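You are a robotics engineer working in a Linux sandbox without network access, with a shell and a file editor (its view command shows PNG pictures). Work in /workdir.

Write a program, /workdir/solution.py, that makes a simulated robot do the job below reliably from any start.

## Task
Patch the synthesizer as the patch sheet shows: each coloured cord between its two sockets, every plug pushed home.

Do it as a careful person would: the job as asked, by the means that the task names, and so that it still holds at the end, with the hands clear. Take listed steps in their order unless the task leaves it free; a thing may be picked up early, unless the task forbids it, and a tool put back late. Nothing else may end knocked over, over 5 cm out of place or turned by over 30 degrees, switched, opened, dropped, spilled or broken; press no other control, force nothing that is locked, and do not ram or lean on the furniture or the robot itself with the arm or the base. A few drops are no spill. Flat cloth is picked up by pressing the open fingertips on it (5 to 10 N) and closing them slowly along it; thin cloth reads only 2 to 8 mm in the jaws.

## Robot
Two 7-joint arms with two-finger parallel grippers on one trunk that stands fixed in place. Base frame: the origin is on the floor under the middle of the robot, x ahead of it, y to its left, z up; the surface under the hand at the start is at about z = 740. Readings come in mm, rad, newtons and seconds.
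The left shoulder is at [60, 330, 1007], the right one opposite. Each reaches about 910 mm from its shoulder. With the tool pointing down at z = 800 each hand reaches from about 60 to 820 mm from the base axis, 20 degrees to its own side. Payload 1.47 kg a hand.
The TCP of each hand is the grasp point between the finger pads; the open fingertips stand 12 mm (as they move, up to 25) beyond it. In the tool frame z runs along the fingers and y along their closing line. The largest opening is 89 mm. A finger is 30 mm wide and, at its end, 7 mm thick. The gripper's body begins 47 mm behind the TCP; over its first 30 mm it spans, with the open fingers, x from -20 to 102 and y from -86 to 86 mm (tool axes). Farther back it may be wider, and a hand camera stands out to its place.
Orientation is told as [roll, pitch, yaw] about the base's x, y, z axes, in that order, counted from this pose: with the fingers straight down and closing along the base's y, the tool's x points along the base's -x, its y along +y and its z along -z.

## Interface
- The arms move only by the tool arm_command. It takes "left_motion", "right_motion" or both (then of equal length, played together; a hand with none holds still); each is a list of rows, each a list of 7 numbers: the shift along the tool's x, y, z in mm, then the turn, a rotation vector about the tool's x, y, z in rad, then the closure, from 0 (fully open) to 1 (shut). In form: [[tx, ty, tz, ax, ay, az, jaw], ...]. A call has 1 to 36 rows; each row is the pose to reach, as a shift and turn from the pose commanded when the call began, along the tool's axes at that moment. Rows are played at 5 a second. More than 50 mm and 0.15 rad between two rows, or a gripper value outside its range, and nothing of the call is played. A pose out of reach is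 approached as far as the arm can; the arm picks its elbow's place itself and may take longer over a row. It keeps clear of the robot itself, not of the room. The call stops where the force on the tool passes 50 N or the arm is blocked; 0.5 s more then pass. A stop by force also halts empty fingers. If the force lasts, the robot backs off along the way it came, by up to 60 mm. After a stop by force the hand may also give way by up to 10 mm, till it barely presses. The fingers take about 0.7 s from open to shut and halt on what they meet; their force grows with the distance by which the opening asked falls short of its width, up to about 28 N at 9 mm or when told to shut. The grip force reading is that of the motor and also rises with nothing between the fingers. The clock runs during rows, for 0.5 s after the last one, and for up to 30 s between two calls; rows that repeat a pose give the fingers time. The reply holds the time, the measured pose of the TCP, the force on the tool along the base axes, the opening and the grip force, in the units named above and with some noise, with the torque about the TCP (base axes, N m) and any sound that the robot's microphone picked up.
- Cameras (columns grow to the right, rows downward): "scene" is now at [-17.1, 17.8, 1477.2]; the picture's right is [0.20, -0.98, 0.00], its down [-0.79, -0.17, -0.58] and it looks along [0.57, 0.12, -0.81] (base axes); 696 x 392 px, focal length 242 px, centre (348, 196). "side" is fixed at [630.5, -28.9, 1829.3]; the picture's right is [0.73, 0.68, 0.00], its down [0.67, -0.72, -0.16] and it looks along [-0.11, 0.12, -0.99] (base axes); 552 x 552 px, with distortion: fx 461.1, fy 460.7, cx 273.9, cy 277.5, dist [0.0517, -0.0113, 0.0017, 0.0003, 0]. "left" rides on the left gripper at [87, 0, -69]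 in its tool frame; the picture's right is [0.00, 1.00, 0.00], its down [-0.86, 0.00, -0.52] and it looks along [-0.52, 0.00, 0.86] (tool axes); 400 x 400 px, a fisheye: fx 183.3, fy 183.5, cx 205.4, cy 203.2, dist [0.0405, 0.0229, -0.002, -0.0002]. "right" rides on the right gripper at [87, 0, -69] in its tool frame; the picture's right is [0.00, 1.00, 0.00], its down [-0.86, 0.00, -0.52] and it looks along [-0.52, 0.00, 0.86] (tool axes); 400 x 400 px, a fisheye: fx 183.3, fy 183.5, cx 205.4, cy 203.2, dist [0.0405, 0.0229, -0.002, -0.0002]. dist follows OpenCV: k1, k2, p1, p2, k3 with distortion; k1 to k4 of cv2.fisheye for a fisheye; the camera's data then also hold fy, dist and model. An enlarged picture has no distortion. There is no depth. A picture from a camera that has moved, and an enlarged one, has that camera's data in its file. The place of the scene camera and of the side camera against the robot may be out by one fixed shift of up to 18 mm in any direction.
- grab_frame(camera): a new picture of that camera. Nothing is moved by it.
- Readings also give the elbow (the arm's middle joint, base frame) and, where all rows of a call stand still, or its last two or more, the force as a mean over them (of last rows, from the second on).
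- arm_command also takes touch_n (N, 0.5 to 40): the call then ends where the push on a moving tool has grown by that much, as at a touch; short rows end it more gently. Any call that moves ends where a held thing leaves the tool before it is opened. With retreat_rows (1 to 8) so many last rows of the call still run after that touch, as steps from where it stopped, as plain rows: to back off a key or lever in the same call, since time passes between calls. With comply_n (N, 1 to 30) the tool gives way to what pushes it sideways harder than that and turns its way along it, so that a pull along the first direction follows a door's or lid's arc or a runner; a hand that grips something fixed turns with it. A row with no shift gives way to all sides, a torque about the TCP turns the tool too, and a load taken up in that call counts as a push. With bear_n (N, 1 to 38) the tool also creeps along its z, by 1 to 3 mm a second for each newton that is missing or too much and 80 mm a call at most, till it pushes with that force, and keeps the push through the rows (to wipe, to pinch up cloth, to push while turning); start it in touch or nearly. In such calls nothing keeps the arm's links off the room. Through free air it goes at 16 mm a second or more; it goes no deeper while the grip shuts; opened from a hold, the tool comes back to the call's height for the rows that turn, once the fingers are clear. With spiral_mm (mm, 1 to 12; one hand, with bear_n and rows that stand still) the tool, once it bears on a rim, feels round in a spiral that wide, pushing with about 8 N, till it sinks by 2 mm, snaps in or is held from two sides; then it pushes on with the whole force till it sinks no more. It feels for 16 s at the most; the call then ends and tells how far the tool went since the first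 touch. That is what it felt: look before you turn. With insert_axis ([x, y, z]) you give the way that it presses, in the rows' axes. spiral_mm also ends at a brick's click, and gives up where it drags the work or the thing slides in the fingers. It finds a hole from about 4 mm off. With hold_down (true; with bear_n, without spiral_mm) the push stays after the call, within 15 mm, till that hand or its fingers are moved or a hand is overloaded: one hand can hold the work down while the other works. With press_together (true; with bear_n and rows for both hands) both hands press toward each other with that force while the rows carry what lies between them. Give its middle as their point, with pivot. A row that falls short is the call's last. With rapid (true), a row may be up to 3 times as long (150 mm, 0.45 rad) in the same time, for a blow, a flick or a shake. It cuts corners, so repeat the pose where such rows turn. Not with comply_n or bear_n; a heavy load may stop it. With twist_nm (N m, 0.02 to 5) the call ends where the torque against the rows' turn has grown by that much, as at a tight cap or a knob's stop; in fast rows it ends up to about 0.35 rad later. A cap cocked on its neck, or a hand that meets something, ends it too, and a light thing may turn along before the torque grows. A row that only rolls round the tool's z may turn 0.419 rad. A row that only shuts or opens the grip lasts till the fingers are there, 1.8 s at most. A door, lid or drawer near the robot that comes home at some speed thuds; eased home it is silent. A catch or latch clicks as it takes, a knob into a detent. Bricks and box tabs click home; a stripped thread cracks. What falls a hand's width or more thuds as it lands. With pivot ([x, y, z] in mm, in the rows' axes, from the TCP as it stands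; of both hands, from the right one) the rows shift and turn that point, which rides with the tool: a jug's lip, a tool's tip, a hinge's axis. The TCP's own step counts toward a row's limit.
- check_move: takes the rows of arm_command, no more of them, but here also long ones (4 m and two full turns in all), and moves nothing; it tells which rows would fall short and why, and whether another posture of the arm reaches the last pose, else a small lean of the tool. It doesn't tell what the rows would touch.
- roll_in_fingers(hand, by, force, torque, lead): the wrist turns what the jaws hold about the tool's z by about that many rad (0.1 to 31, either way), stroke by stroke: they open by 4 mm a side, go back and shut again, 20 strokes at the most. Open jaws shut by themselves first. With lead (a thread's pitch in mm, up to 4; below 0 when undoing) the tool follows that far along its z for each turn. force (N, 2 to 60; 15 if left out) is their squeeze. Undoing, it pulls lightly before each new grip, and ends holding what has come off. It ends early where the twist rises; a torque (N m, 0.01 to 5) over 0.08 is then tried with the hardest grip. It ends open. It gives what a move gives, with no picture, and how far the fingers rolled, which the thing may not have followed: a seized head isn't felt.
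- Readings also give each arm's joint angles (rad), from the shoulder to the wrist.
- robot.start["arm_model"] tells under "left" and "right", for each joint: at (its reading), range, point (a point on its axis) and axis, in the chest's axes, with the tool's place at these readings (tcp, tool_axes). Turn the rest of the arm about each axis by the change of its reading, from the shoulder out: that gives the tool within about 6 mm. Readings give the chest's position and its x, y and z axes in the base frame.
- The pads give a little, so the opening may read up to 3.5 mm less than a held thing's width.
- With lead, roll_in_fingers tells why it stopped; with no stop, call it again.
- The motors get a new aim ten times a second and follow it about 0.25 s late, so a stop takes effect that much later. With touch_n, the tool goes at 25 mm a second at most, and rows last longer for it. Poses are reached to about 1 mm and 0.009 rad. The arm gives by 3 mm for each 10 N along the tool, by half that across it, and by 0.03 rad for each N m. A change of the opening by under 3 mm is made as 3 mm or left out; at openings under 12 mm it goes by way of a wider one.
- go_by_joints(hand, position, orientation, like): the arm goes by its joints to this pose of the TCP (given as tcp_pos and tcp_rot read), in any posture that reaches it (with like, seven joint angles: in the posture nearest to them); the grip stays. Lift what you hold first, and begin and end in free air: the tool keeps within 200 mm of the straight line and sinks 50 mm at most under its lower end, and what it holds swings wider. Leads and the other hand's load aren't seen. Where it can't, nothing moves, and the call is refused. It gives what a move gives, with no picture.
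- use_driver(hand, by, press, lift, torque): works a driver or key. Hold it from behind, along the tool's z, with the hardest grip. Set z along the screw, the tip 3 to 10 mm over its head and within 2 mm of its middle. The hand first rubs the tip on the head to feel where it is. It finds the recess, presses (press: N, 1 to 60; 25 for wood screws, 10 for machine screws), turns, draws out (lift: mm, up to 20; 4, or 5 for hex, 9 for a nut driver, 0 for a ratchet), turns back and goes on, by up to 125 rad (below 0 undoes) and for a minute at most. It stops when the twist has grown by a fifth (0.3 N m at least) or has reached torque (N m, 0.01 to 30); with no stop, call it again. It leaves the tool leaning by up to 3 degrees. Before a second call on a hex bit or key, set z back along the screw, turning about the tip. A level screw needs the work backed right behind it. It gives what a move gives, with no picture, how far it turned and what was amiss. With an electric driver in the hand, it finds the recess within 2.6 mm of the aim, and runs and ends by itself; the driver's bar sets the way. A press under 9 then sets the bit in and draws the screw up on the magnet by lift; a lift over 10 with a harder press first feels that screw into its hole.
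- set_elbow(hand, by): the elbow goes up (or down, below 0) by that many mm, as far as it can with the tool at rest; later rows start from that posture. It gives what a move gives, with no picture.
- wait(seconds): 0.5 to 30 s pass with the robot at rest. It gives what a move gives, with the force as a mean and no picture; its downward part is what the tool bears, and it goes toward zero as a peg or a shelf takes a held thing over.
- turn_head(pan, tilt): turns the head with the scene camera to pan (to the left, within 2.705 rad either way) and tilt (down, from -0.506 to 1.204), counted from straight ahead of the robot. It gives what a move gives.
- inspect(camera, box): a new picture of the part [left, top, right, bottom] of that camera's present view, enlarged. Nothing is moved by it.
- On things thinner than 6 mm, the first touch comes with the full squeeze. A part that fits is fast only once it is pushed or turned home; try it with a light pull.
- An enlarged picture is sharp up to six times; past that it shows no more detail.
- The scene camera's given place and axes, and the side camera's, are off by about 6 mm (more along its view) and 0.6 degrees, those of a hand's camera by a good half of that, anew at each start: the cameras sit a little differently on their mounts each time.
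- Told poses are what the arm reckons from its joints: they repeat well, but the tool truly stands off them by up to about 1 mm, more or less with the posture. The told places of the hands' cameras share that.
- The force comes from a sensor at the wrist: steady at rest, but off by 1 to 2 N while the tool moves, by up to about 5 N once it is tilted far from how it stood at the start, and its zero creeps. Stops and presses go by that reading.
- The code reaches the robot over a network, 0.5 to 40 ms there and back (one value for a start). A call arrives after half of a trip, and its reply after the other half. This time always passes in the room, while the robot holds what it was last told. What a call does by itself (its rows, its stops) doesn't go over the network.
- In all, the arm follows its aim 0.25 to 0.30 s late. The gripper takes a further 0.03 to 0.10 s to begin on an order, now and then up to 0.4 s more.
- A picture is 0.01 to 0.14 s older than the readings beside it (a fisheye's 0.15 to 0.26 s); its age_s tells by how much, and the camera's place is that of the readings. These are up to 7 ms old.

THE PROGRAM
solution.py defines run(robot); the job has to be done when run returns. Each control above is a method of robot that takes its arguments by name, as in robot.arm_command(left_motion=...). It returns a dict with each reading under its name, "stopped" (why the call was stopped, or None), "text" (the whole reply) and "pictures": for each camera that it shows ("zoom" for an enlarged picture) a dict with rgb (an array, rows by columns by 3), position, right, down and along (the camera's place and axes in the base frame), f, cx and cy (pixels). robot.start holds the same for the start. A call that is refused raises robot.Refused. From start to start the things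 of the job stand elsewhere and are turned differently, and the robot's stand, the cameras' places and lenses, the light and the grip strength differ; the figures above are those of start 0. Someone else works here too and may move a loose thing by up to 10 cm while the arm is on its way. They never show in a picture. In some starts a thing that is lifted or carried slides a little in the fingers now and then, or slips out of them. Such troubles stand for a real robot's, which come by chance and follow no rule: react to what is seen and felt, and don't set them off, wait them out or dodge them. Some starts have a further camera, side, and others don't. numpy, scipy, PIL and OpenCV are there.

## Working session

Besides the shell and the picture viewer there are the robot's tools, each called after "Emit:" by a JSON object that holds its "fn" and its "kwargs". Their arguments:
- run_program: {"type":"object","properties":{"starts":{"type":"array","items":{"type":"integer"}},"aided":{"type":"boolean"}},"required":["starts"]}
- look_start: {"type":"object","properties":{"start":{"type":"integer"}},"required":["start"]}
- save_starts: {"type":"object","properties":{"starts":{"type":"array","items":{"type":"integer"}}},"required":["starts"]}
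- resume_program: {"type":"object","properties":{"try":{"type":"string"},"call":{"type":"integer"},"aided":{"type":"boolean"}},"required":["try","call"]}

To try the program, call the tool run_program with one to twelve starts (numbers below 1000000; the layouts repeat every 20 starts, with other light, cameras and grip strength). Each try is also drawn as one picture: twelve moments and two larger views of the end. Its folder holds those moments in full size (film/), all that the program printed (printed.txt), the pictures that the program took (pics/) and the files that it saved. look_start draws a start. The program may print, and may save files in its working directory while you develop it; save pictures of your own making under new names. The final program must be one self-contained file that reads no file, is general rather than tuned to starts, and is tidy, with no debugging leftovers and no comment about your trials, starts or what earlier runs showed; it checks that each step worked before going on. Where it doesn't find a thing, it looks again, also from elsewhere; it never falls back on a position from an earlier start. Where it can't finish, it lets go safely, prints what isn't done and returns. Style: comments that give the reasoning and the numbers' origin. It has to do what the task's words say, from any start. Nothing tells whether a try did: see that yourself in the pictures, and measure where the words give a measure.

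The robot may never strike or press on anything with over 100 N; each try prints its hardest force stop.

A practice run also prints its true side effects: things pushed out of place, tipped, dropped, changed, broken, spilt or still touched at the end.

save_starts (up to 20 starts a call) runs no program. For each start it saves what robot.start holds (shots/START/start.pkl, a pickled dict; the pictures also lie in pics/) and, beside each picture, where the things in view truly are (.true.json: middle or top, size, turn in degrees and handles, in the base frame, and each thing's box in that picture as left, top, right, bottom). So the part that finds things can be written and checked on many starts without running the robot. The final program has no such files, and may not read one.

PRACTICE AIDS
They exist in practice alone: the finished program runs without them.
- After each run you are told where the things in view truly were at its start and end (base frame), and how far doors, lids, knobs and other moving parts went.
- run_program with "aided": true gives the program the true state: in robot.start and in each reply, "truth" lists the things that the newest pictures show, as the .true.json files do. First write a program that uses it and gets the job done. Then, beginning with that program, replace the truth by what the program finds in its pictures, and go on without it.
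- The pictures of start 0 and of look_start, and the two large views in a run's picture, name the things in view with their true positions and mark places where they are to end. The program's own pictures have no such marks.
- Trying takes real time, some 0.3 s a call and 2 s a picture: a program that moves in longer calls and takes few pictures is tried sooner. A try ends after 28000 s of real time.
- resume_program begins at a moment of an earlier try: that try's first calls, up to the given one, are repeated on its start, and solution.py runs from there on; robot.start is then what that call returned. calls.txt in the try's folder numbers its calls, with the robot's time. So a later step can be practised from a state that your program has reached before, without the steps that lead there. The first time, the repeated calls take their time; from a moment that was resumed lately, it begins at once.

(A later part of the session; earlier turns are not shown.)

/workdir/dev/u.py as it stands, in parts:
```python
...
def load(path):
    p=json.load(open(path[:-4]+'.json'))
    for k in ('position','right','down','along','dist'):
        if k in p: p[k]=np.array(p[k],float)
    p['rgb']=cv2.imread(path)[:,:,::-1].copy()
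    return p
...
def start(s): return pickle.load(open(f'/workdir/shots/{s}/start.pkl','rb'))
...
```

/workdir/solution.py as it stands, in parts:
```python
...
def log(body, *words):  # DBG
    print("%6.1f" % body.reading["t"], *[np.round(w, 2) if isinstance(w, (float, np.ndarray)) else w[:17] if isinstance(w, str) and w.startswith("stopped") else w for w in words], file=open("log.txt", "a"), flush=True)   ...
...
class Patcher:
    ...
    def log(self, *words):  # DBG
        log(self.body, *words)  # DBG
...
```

Emit:
{"fn": "run_program", "kwargs": {"starts": [114,107,111,110,102,106]}}

```text
start 114: the program ran to its end; ended at 280 s after 150 calls; force stops 0; side effects: none; picture: runs/061_start114/film.png
truly, at the start (base frame, mm): white patch cord middle [841.0, -217.0, 743.0]; white patch plug middle [740.0, -189.0, 747.0], turned -94.0 degrees; white patch plug middle [737.0, -228.0, 747.0], turned -95.0 degrees; red patch cord middle [752.0, 314.0, 743.0]; red patch plug middle [649.0, 332.0, 747.0], turned -88.0 degrees; red patch plug middle [650.0, 292.0, 747.0], turned -89.0 degrees; yellow patch cord middle [747.0, -327.0, 743.0]; yellow patch plug middle [648.0, -359.0, 747.0], turned -61.0 degrees; yellow patch plug middle [668.0, -394.0, 747.0], turned -61.0 degrees; blue patch cord middle [692.0, 238.0, 743.0]; blue patch plug middle [587.0, 252.0, 747.0], turned -78.0 degrees; blue patch plug middle [595.0, 213.0, 747.0], turned -78.0 degrees; green patch cord middle [820.0, 486.0, 743.0]; green patch plug middle [716.0, 488.0, 747.0], turned -80.0 degrees; green patch plug middle [723.0, 449.0, 747.0], turned -80.0 degrees; orange patch cord middle [671.0, -214.0, 743.0]
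truly, at the end (base frame, mm): white patch cord middle [841.0, -217.0, 743.0]; white patch plug middle [740.0, -189.0, 747.0], turned -95.0 degrees; white patch plug middle [737.0, -228.0, 747.0], turned -95.0 degrees; red patch cord middle [752.0, 314.0, 743.0]; red patch plug middle [649.0, 332.0, 747.0], turned -88.0 degrees; red patch plug middle [650.0, 292.0, 747.0], turned -89.0 degrees; yellow patch cord middle [747.0, -327.0, 743.0]; yellow patch plug middle [648.0, -359.0, 747.0], turned -61.0 degrees; yellow patch plug middle [668.0, -394.0, 747.0], turned -61.0 degrees; blue patch cord middle [692.0, 238.0, 743.0]; blue patch plug middle [587.0, 252.0, 747.0], turned -78.0 degrees; blue patch plug middle [595.0, 213.0, 747.0], turned -78.0 degrees; green patch cord middle [820.0, 486.0, 743.0]; green patch plug middle [716.0, 488.0, 747.0], turned -80.0 degrees; green patch plug middle [723.0, 449.0, 747.0], turned -80.0 degrees; orange patch cord middle [522.0, -81.0, 799.0]
Not patched: orange

start 107: the program ran to its end; ended at 258 s after 136 calls; force stops 0; side effects: none; picture: runs/061_start107/film.png
truly, at the start (base frame, mm): white patch cord middle [631.0, -187.0, 743.0]; white patch plug middle [542.0, -132.0, 747.0], turned -111.0 degrees; white patch plug middle [528.0, -169.0, 747.0], turned -111.0 degrees; red patch cord middle [603.0, 356.0, 743.0]; red patch plug middle [502.0, 383.0, 747.0], turned -93.0 degrees; red patch plug middle [500.0, 343.0, 747.0], turned -93.0 degrees; yellow patch cord middle [676.0, -340.0, 743.0]; yellow patch plug middle [576.0, -312.0, 747.0], turned -95.0 degrees; yellow patch plug middle [572.0, -352.0, 747.0], turned -95.0 degrees; blue patch cord middle [765.0, 272.0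, 743.0]; blue patch plug middle [663.0, 293.0, 747.0], turned -91.0 degrees; blue patch plug middle [662.0, 253.0, 747.0], turned -91.0 degrees; green patch cord middle [806.0, 493.0, 743.0]; green patch plug middle [703.0, 512.0, 747.0], turned -89.0 degrees; green patch plug middle [704.0, 472.0, 747.0], turned -89.0 degrees; orange patch cord middle [727.0, -258.0, 743.0]
truly, at the end (base frame, mm): white patch cord middle [631.0, -187.0, 743.0]; white patch plug middle [542.0, -132.0, 747.0], turned -111.0 degrees; white patch plug middle [528.0, -169.0, 747.0], turned -111.0 degrees; red patch cord middle [603.0, 356.0, 743.0]; red patch plug middle [502.0, 383.0, 747.0], turned -93.0 degrees; red patch plug middle [500.0, 343.0, 747.0], turned -93.0 degrees; yellow patch cord middle [676.0, -340.0, 743.0]; yellow patch plug middle [576.0, -312.0, 747.0], turned -95.0 degrees; yellow patch plug middle [572.0, -352.0, 747.0], turned -95.0 degrees; blue patch cord middle [765.0, 272.0, 743.0]; blue patch plug middle [663.0, 293.0, 747.0], turned -91.0 degrees; blue patch plug middle [662.0, 253.0, 747.0], turned -91.0 degrees; green patch cord middle [442.0, 64.0, 810.0]; green patch plug middle [329.0, 17.0, 747.0], turned -66.0 degrees; green patch plug middle [522.0, 33.0, 795.0], turned -6.0 degrees; orange patch cord middle [727.0, -258.0, 743.0]
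Not patched: green

start 111: the program ran to its end; ended at 252 s after 140 calls; force stops 0; side effects: none; picture: runs/061_start111/film.png
truly, at the start (base frame, mm): white patch cord middle [739.0, -193.0, 743.0]; white patch plug middle [635.0, -191.0, 747.0], turned -80.0 degrees; white patch plug middle [641.0, -230.0, 747.0], turned -80.0 degrees; red patch cord middle [852.0, 341.0, 743.0]; red patch plug middle [748.0, 332.0, 747.0], turned -73.0 degrees; red patch plug middle [759.0, 294.0, 747.0], turned -73.0 degrees; yellow patch cord middle [606.0, -407.0, 743.0]; yellow patch plug middle [517.0, -352.0, 747.0], turned -111.0 degrees; yellow patch plug middle [503.0, -390.0, 747.0], turned -111.0 degrees; blue patch cord middle [690.0, 244.0, 743.0]; blue patch plug middle [594.0, 286.0, 747.0], turned -103.0 degrees; blue patch plug middle [585.0, 247.0, 747.0], turned -103.0 degrees; green patch cord middle [599.0, 416.0, 743.0]; green patch plug middle [503.0, 375.0, 747.0], turned -56.0 degrees; green patch plug middle [525.0, 343.0, 747.0], turned -56.0 degrees; orange patch cord middle [712.0, -328.0, 743.0]
truly, at the end (base frame, mm): white patch cord middle [739.0, -193.0, 743.0]; white patch plug middle [635.0, -191.0, 747.0], turned -80.0 degrees; white patch plug middle [641.0, -230.0, 747.0], turned -80.0 degrees; red patch cord middle [852.0, 340.0, 743.0]; red patch plug middle [749.0, 325.0, 747.0], turned -71.0 degrees; red patch plug middle [759.0, 294.0, 747.0], turned -73.0 degrees; yellow patch cord middle [606.0, -407.0, 743.0]; yellow patch plug middle [517.0, -352.0, 747.0], turned -111.0 degrees; yellow patch plug middle [503.0, -390.0, 747.0], turned -111.0 degrees; blue patch cord middle [690.0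, 244.0, 743.0]; blue patch plug middle [594.0, 286.0, 747.0], turned -103.0 degrees; blue patch plug middle [585.0, 247.0, 747.0], turned -103.0 degrees; green patch cord middle [599.0, 416.0, 743.0]; green patch plug middle [503.0, 375.0, 747.0], turned -56.0 degrees; green patch plug middle [525.0, 342.0, 747.0], turned -56.0 degrees; orange patch cord middle [712.0, -328.0, 743.0]
Not patched: purple

start 110: the program ran to its end; ended at 276 s after 138 calls; force stops 0; side effects: none; picture: runs/061_start110/film.png
truly, at the start (base frame, mm): white patch cord middle [655.0, -267.0, 743.0]; white patch plug middle [554.0, -242.0, 747.0], turned -93.0 degrees; white patch plug middle [552.0, -281.0, 747.0], turned -93.0 degrees; red patch cord middle [533.0, 203.0, 743.0]; red patch plug middle [429.0, 189.0, 747.0], turned -71.0 degrees; red patch plug middle [442.0, 151.0, 747.0], turned -71.0 degrees; yellow patch cord middle [687.0, -369.0, 743.0]; yellow patch plug middle [588.0, -402.0, 747.0], turned -61.0 degrees; yellow patch plug middle [607.0, -436.0, 747.0], turned -61.0 degrees; blue patch cord middle [731.0, 171.0, 743.0]; blue patch plug middle [628.0, 192.0, 747.0], turned -90.0 degrees; blue patch plug middle [628.0, 152.0, 747.0], turned -91.0 degrees; green patch cord middle [758.0, 476.0, 743.0]; green patch plug middle [658.0, 445.0, 747.0], turned -61.0 degrees; green patch plug middle [677.0, 410.0, 747.0], turned -61.0 degrees; orange patch cord middle [538.0, -377.0, 743.0]
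truly, at the end (base frame, mm): white patch cord middle [655.0, -267.0, 743.0]; white patch plug middle [554.0, -242.0, 747.0], turned -93.0 degrees; white patch plug middle [552.0, -281.0, 747.0], turned -93.0 degrees; red patch cord middle [533.0, 203.0, 743.0]; red patch plug middle [429.0, 189.0, 747.0], turned -71.0 degrees; red patch plug middle [442.0, 151.0, 747.0], turned -71.0 degrees; yellow patch cord middle [687.0, -369.0, 743.0]; yellow patch plug middle [588.0, -402.0, 747.0], turned -61.0 degrees; yellow patch plug middle [607.0, -436.0, 747.0], turned -61.0 degrees; blue patch cord middle [731.0, 171.0, 743.0]; blue patch plug middle [628.0, 192.0, 747.0], turned -90.0 degrees; blue patch plug middle [628.0, 152.0, 747.0], turned -91.0 degrees; green patch cord middle [758.0, 476.0, 743.0]; green patch plug middle [658.0, 445.0, 747.0], turned -61.0 degrees; green patch plug middle [677.0, 410.0, 747.0], turned -61.0 degrees; orange patch cord middle [456.0, -188.0, 780.0]
Not patched: orange

start 102: the program ran to its end; ended at 269 s after 140 calls; force stops 0; side effects: none; picture: runs/061_start102/film.png
truly, at the start (base frame, mm): white patch cord middle [661.0, -129.0, 743.0]; white patch plug middle [557.0, -138.0, 747.0], turned -74.0 degrees; white patch plug middle [568.0, -176.0, 747.0], turned -74.0 degrees; red patch cord middle [568.0, 324.0, 743.0]; red patch plug middle [464.0, 312.0, 747.0], turned -72.0 degrees; red patch plug middle [476.0, 274.0, 747.0], turned -72.0 degrees; yellow patch cord middle [633.0, -399.0, 743.0]; yellow patch plug middle [561.0, -324.0, 747.0], turned -125.0 degrees; yellow patch plug middle [538.0, -356.0, 747.0], turned -125.0 degrees; blue patch cord middle [793.0,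 263.0, 743.0]; blue patch plug middle [703.0, 274.0, 747.0], turned -89.0 degrees; blue patch plug middle [704.0, 234.0, 747.0], turned -89.0 degrees; green patch cord middle [734.0, 516.0, 743.0]; green patch plug middle [633.0, 543.0, 747.0], turned -94.0 degrees; green patch plug middle [630.0, 504.0, 747.0], turned -94.0 degrees; orange patch cord middle [682.0, -257.0, 743.0]
truly, at the end (base frame, mm): white patch cord middle [661.0, -129.0, 743.0]; white patch plug middle [557.0, -138.0, 747.0], turned -74.0 degrees; white patch plug middle [568.0, -176.0, 747.0], turned -74.0 degrees; red patch cord middle [568.0, 324.0, 743.0]; red patch plug middle [464.0, 312.0, 747.0], turned -72.0 degrees; red patch plug middle [476.0, 274.0, 747.0], turned -72.0 degrees; yellow patch cord middle [633.0, -399.0, 743.0]; yellow patch plug middle [561.0, -324.0, 747.0], turned -125.0 degrees; yellow patch plug middle [538.0, -356.0, 747.0], turned -125.0 degrees; blue patch cord middle [793.0, 263.0, 743.0]; blue patch plug middle [703.0, 274.0, 747.0], turned -89.0 degrees; blue patch plug middle [704.0, 234.0, 747.0], turned -89.0 degrees; green patch cord middle [734.0, 516.0, 743.0]; green patch plug middle [633.0, 543.0, 747.0], turned -94.0 degrees; green patch plug middle [630.0, 504.0, 747.0], turned -94.0 degrees; orange patch cord middle [492.0, -62.0, 793.0]
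Not patched: orange

start 106: the program ran to its end; ended at 252 s after 136 calls; force stops 0; side effects: none; picture: runs/061_start106/film.png
truly, at the start (base frame, mm): white patch cord middle [662.0, -374.0, 743.0]; white patch plug middle [565.0, -336.0, 747.0], turned -100.0 degrees; white patch plug middle [558.0, -375.0, 747.0], turned -100.0 degrees; red patch cord middle [554.0, 204.0, 744.0]; red patch plug middle [458.0, 157.0, 747.0], turned -56.0 degrees; red patch plug middle [484.0, 130.0, 747.0], turned -55.0 degrees; yellow patch cord middle [636.0, -615.0, 743.0]; yellow patch plug middle [561.0, -542.0, 747.0], turned -124.0 degrees; yellow patch plug middle [539.0, -575.0, 747.0], turned -124.0 degrees; blue patch cord middle [675.0, 43.0, 743.0]; blue patch plug middle [586.0, 97.0, 747.0], turned -110.0 degrees; blue patch plug middle [572.0, 60.0, 747.0], turned -110.0 degrees; green patch cord middle [546.0, 242.0, 745.0]; green patch plug middle [479.0, 320.0, 747.0], turned -124.0 degrees; green patch plug middle [438.0, 268.0, 747.0], turned -112.0 degrees; orange patch cord middle [734.0, -393.0, 745.0]
truly, at the end (base frame, mm): white patch cord middle [662.0, -374.0, 743.0]; white patch plug middle [565.0, -336.0, 747.0], turned -100.0 degrees; white patch plug middle [558.0, -375.0, 747.0], turned -100.0 degrees; red patch cord middle [554.0, 204.0, 744.0]; red patch plug middle [458.0, 157.0, 747.0], turned -56.0 degrees; red patch plug middle [484.0, 130.0, 747.0], turned -55.0 degrees; yellow patch cord middle [636.0, -615.0, 743.0]; yellow patch plug middle [561.0, -542.0, 747.0], turned -124.0 degrees; yellow patch plug middle [539.0, -575.0, 747.0], turned -124.0 degrees; blue patch cord middle [675.0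, 43.0, 743.0]; blue patch plug middle [586.0, 97.0, 747.0], turned -110.0 degrees; blue patch plug middle [572.0, 60.0, 747.0], turned -110.0 degrees; green patch cord middle [546.0, 242.0, 745.0]; green patch plug middle [479.0, 320.0, 747.0], turned -124.0 degrees; green patch plug middle [438.0, 268.0, 747.0], turned -112.0 degrees; orange patch cord middle [537.0, -234.0, 793.0]
Not patched: orange
```

```bash
cd /workdir; for d in runs/061_start*; do echo $d; cut -c1-170 $d/log.txt | grep -E "FETCH|pinch|TROUBLE|PLAN| in |stop [lr]|scan [a-z]" | tail -9; done
```

```text
runs/061_start102
  81.0 FETCH orange right [ 640.78 -274.51  742.  ] [-0.99  0.11 -0.  ] 6.29 162 [385.88 -69.37 771.3 ]
  91.5 down stopped in row 7  [-0.18 -0.39  0.6 ] [ 0.6 -0.2  0.6]
  92.7 pinch 3.2 [0.4 0.1 0. ]
 152.4 scan o(335,-48,157|0.81) o(544,-271,-67|0.72)
 152.4 PLAN orange (1, 4) left c39.1 f1
 165.6 down stopped in row 7  [ 0.04  0.41 -0.1 ] [0.3 0.4 0.5]
 166.8 pinch 6.5 [ 0.3  0.2 -0.1]
 223.1 feel 0 0 stopped in row 8  1.68 [0.3 0.5 0.4]
 257.0 in 30.72 [2.8 2.2 2. ] None
runs/061_start106
  73.0 scan o(660,-461,-149|0.78) o(640,-428,-152|0.75)
  73.0 FETCH orange right [ 718.53 -421.4   742.  ] [-0.84 -0.55 -0.  ] 7.8 94 [392.61 -66.12 771.3 ]
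  82.0 down stopped in row 7  [0.87 0.5  1.4 ] [-0.5  0.5  1.1]
  83.0 pinch 3.2 [0.  0.  0.4]
 141.5 scan o(486,-290,-81|0.89) o(331,-51,168|0.85)
 141.5 PLAN orange (1, 4) left c40.6 f1
 155.5 down stopped in row 7  [ 0.19 -0.18 -0.3 ] [ 0.1 -0.1  0.4]
 156.7 pinch 6.4 [ 0.2 -0.1  0.2]
 240.8 in 29.78 [2.3 0.8 2.4] None
runs/061_start107
  70.8 FETCH green left [770.37 467.91 742.  ] [-0.99  0.11 -0.  ] 10.04 32 [352.17  64.69 772.67]
  79.2 down stopped in row 7  [-0.08  0.13  0.03] [-0.1 -0.3  0.8]
  80.2 pinch 3.2 [-0.1 -0.1  0.2]
 146.6 scan g(376,13,-61|0.94) g(418,304,57|0.92)
 146.6 PLAN green (2, 3) right c70.6 f1
 158.8 down stopped in row 7  [-0.51  0.39  0.2 ] [-0.1 -0.3  0.7]
 160.0 pinch 6.0 [-0.1 -0.2  0.1]
 217.5 feel 0 0 stopped in row 10 8.37 [ 1.1 -0.7  0.1]
 246.0 in 28.24 [ 4.4 -3.3  1.6] None
runs/061_start110
  75.7 scan o(450,-328,163|0.79) o(439,-366,161|0.76)
  75.7 FETCH orange right [ 510.77 -340.59  742.  ] [-1.    0.01 -0.  ] 6.46 166 [312.61 -66.12 771.3 ]
  83.4 down stopped in row 7  [ 0.13 -0.11  0.  ] [0.  0.  0.7]
  84.4 pinch 3.5 [ 0.1 -0.1  0.1]
 138.9 scan o(283,-25,123|0.97) o(386,-306,-85|0.95)
 138.9 PLAN orange (1, 5) left c42.2 f1
 153.9 down stopped in row 7  [-0.22  0.41  0.33] [0.4 0.  0.3]
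 154.9 pinch 6.4 [ 0.4 -0.1 -0.1]
 264.6 in 29.87 [3.  0.6 2.1] None
runs/061_start111
  67.7 scan p(632,351,159|0.82) p(646,388,159|0.82)
  67.7 FETCH purple left [690.2  332.81 742.  ] [-1.    0.02 -0.  ] 6.28 22 [472.61 -23.88 771.3 ]
  77.7 down stopped in row 7  [-0.4  -0.41 -0.5 ] [0.3 0.  0.4]
  78.6 pinch 3.7 [0.1 0.  0. ]
 133.9 scan p(548,217,86|0.98) p(423,-49,-160|0.84)
 133.9 PLAN purple (1, 0) right c46.7 f1
 150.5 down stopped in row 7  [-0.07  0.28  0.1 ] [0.3 0.3 0.2]
 151.7 pinch 6.5 [ 0.2  0.4 -0.1]
 241.3 in 30.25 [ 2.5 -0.2  2. ] None
runs/061_start114
  74.9 scan o(574,-252,-147|0.77) o(597,-286,-145|0.76)
  74.9 FETCH orange right [ 648.   -250.63  742.  ] [-0.83 -0.56 -0.  ] 6.28 161 [385.88 -69.37 771.3 ]
  85.6 down stopped in row 7  [-0.3  -0.27  0.  ] [0.  0.4 0.1]
  86.5 pinch 3.2 [-0.2  0.   0.1]
 148.1 scan o(339,-47,155|0.87) o(539,-277,-70|0.80)
 148.1 PLAN orange (1, 4) right c40.1 f1
 161.5 down stopped in row 7  [-0.4  -0.56 -0.07] [-0.2 -0.2  0.5]
 162.4 pinch 6.4 [ 0.3 -0.1 -0.2]
 266.6 in 32.15 [ 2.5 -1.1  2.7] None
```

```bash
cd /workdir; dev/b.sh s; python3 - <<'EOF'
import ast,re,collections
s=open('/workdir/solution.py').read(); t=ast.parse(s)
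print('lines',s.count('\n'),'long',[i for i,l in enumerate(s.split('\n'),1) if len(l)>120], 'DBG' in s, 'log(' in s, 'open(' in s, 'truth' in s)
defs=[n.name for n in ast.walk(t) if isinstance(n,(ast.FunctionDef,ast.ClassDef))]
for n in t.body:
    if isinstance(n,ast.Assign):
        defs+=[x.id for tg in n.targets for x in ast.walk(tg) if isinstance(x,ast.Name)]
    if isinstance(n,(ast.Import,ast.ImportFrom)): defs+=[a.asname or a.name for a in n.names]
use=collections.Counter([n.id for n in ast.walk(t) if isinstance(n,ast.Name) and isinstance(n.ctx,ast.Load)]+[n.attr for n in ast.walk(t) if isinstance(n,ast.Attribute) and isinstance(n.ctx,ast.Load)])
print('unused',[d for d in defs if not use[d] and not d.startswith('__')])
for f in ast.walk(t):
    if isinstance(f,ast.FunctionDef):
        st={n.id for n in ast.walk(f) if isinstance(n,ast.Name) and isinstance(n.ctx,ast.Store)}|{a.arg for a in f.args.args}
        ld={n.id for n in ast.walk(f) if isinstance(n,ast.Name) and isinstance(n.ctx,ast.Load)}
        if st-ld-{'_','self'}: print(f.name,'unused locals',st-ld-{'_','self'})
import builtins
known=set(defs)|set(dir(builtins))|{n.id for n in ast.walk(t) if isinstance(n,ast.Name) and isinstance(n.ctx,ast.Store)}|{a.arg for n in ast.walk(t) if isinstance(n,ast.arguments) for a in n.args+n.kwonlyargs+[x for x in (n.vararg,n.kwarg) if x]}|{n.name for n in ast.walk(t) if isinstance(n,ast.ExceptHandler)}
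print('unknown',{n.id for n in ast.walk(t) if isinstance(n,ast.Name)}-known)
print('blank runs',[m.start() for m in re.finditer(r'\n{4,}',s)])
EOF
grep -n -i -E "trial|earlier|experiment|debug|layout|practice|\brun [0-9]|start [0-9]|observed|used to" solution.py; cat dev/mz.py; cat src/20_panel.py src/40_sheet.py | grep -E '#|"""' | cut -c1-130
```

```text
lines 2018 long [] False True False True
unused ['run']
unknown set()
blank runs []
import json,glob,cv2,numpy as np,sys
run,size,cols=sys.argv[1],int(sys.argv[2]),int(sys.argv[3]); ims=[]
for f in sorted(glob.glob('/workdir/runs/%s/pics/*_zoom.json'%run)):
    j=json.load(open(f)); p=np.array(j['position'])
    if p[2]<1200 or len(sys.argv)>4:
        im=cv2.resize(cv2.imread(f[:-5]+'.png'),(size,size)); cv2.putText(im,f.split('/')[-1][:3],(3,18),0,0.6,(0,255,255),2); ims.append(im)
while len(ims)%cols: ims.append(0*ims[0])
cv2.imwrite('/workdir/dev/a.png',np.vstack([np.hstack(ims[i:i+cols]) for i in range(0,len(ims),cols)]))
# ---------------------------------------------------------------------------------------------------- synthesizer
    """Where the synthesizer stands: the middle of its sockets, and the heading from its front to its back."""
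        """The corners of the case's face: front left and right, back left and right."""
        """Level distance from the case; below 0 over it."""
        """Whether the case, grown by margin, stands between the camera and these points of the table."""
    """How much each point of a 1 mm grid looks like a socket's middle (0.35 for a clear one, 0 for none): an even
    a lamp, so it is left out."""
    """The best fit of the whole socket grid in a level patch, or None when fewer than 14 sockets show."""
    # Wide peaks forgive the few mm by which an uncalibrated view is stretched.
    """The pixel of the socket's middle within reach of guess, from a circle through the outer edge of its ring.
    None unless over half of that edge is seen."""
    """The sockets whose rings show clearly, each with its pixel."""
    """The rings of an empty panel in an uncalibrated view, or none. A camera that is 10 mm higher or lower than told
    stretches it by up to 5 %. With more than five columns of rings, the grid cannot have slipped by one."""
    """How far from their sockets the rings show, in x and y."""
    """The panel's place that fits best the rings in some views, each given with its camera's name, and with it the
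    shift and turn of each camera in loose, which tells how many mm and rad that one may be off."""
            # A ring's middle is found to about a third of a pixel, and to 0.3 mm with the arm's own errors.
    """The panel's dark print as seen from above, whatever the light."""
    """Where the face, a print_map of the empty panel at 2 mm, is now: within reach mm and swing rad of panel.
    Labels and rim tell the columns apart even when plugs, cords and fingers cover half of it. Also gives the match."""
# ---------------------------------------------------------------------------------------------------- sheet and table
# The sheet, measured in the head camera's pictures: 420 x 300 mm, leaning back, with the sockets drawn as a lattice.
    """Where the patch sheet stands: the middle of its lower edge, and the heading that it leans to."""
    """The sheet's place and the two sockets of each colour, or None unless every cord has just two.
    A socket is drawn as a disc of 10 mm radius in its cord's colour, or as a grey dot of 4.5 mm if it stays empty."""
    discs = {c: cv2.erode(colour_map(view, c), disc(4.5 * mm)) for c in HUES}  # the drawn cords are thinner than this
    """The table top's outline: the rectangle around the even grey that surrounds the synthesizer."""
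    """How far the points lie inside a rectangle given by its corners."""
```

```bash
cd /workdir; python3 dev/mz.py 059 560 3
```

```text
Traceback (most recent call last):
  File "/workdir/dev/mz.py", line 8, in <module>
    cv2.imwrite('/workdir/dev/a.png',np.vstack([np.hstack(ims[i:i+cols]) for i in range(0,len(ims),cols)]))
                                     ~~~~~~~~~^^^^^^^^^^^^^^^^^^^^^^^^^^^^^^^^^^^^^^^^^^^^^^^^^^^^^^^^^^^^
ValueError: need at least one array to concatenate
```

View /workdir/dev/a.png

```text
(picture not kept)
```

```bash
cd /workdir; grep -n -E "log\(|truth" solution.py; cat > dev/ends.py <<'EOF'
"""ends.py RUNNO [cols] [starts...]: the last head-camera zoom of each start, cropped to the synthesizer -> dev/a.png"""
import sys,glob,json,cv2,numpy as np
no=sys.argv[1]; cols=int(sys.argv[2]) if len(sys.argv)>2 else 3; ims=[]
for d in sorted(glob.glob(f'/workdir/runs/{no}_start*'),key=lambda d:int(d.split('start')[-1])):
    if len(sys.argv)>3 and d.split('start')[-1] not in sys.argv[3:]: continue
    fs=sorted(glob.glob(d+'/pics/*_zoom.png'),key=lambda f:int(f.split('/')[-1].split('_')[0]))
    f=[f for f in fs[-8:] if json.load(open(f[:-4]+'.json'))['position'][2]>1400][-1]
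    im=cv2.imread(f); h,w=im.shape[:2]; im=im[int(.12*h):int(.80*h),int(.17*w):int(.83*w)]
    W=1860//cols; im=cv2.resize(im,(W,int(W*.62)),interpolation=cv2.INTER_CUBIC)
    cv2.putText(im,d.split('start')[-1],(3,20),0,0.7,(0,255,255),2); ims.append(im)
while len(ims)%cols: ims.append(0*ims[0])
cv2.imwrite('/workdir/dev/a.png',np.vstack([np.hstack(ims[i:i+cols]) for i in range(0,len(ims),cols)]))
EOF
python3 dev/ends.py 059 3 && echo made
```

```text
243:    light = np.log(view.sample(view.grey(), grid) + 8)
337:    light = np.log(view.sample(blur(view.grey(), 0.4 * step / view.pixel_size(grid.mean((0, 1))) + 0.3), grid) + 20)
539:    light = np.log(view.grey() + 8)
1789:            # A tip that stops short of 12 mm may in truth stand on the panel, the plug having slid in the jaws.
made
```

View /workdir/dev/a.png

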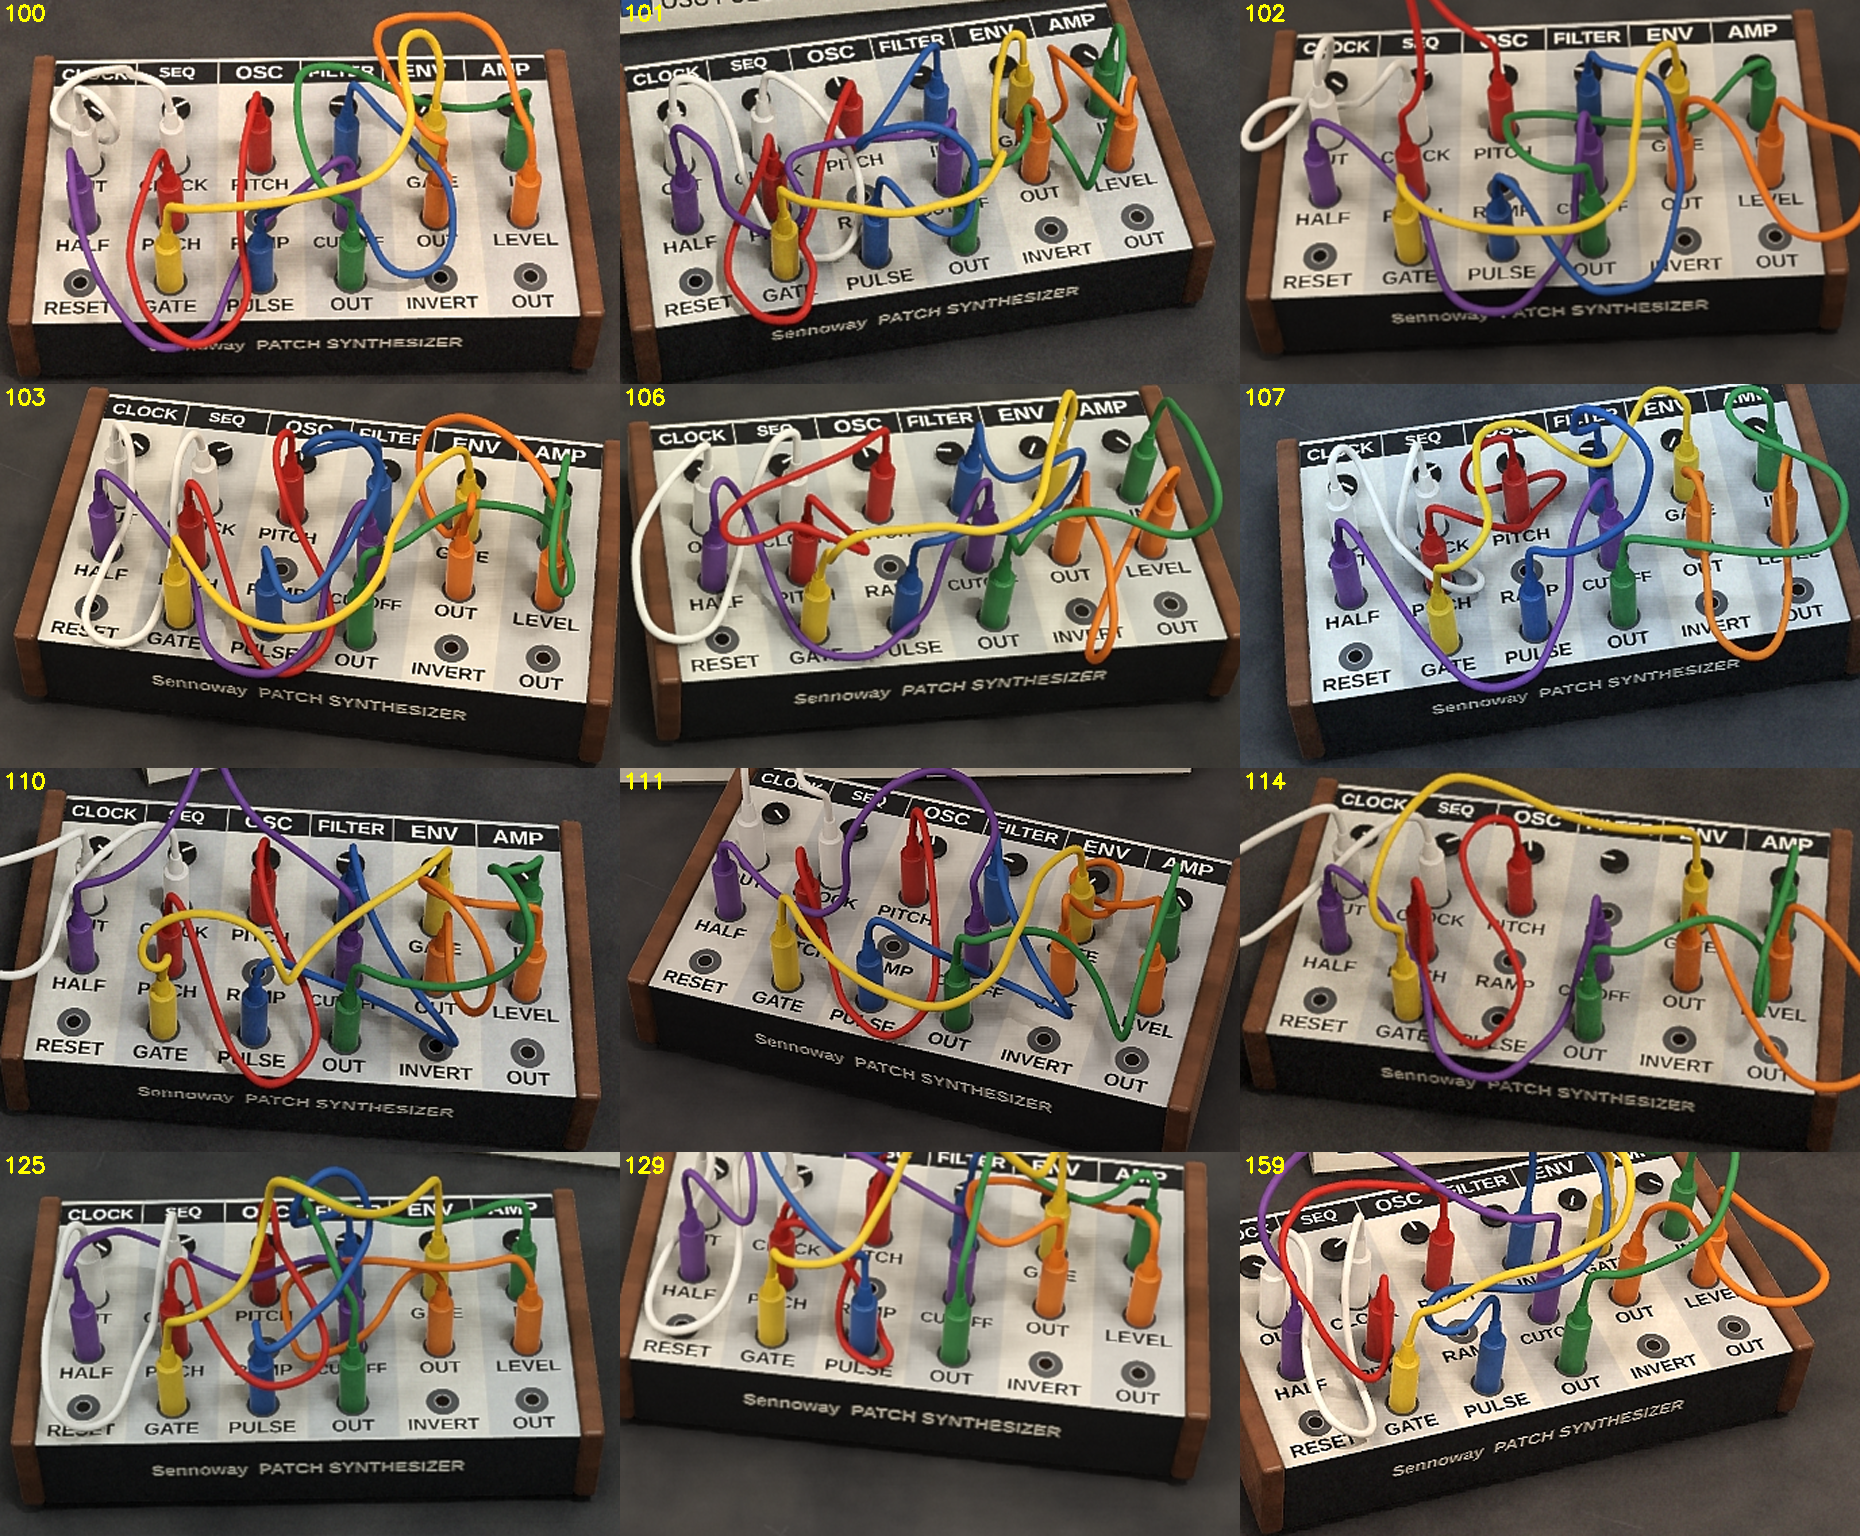

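```bash
cd /workdir; sed -i 's/may in truth stand/may in fact stand/' src/70_task.py; dev/b.sh s; rm -rf dev/src_062; cp -r src dev/src_062; cp solution.py dev/final_062.py; python3 -c "exec(open('solution.py').read()); print('loads')"; for n in 112 113 115 116 117 118 121 124 128 134 149 179; do ls -d runs/*_start$n 2>/dev/null; done
```

```text
loads
```

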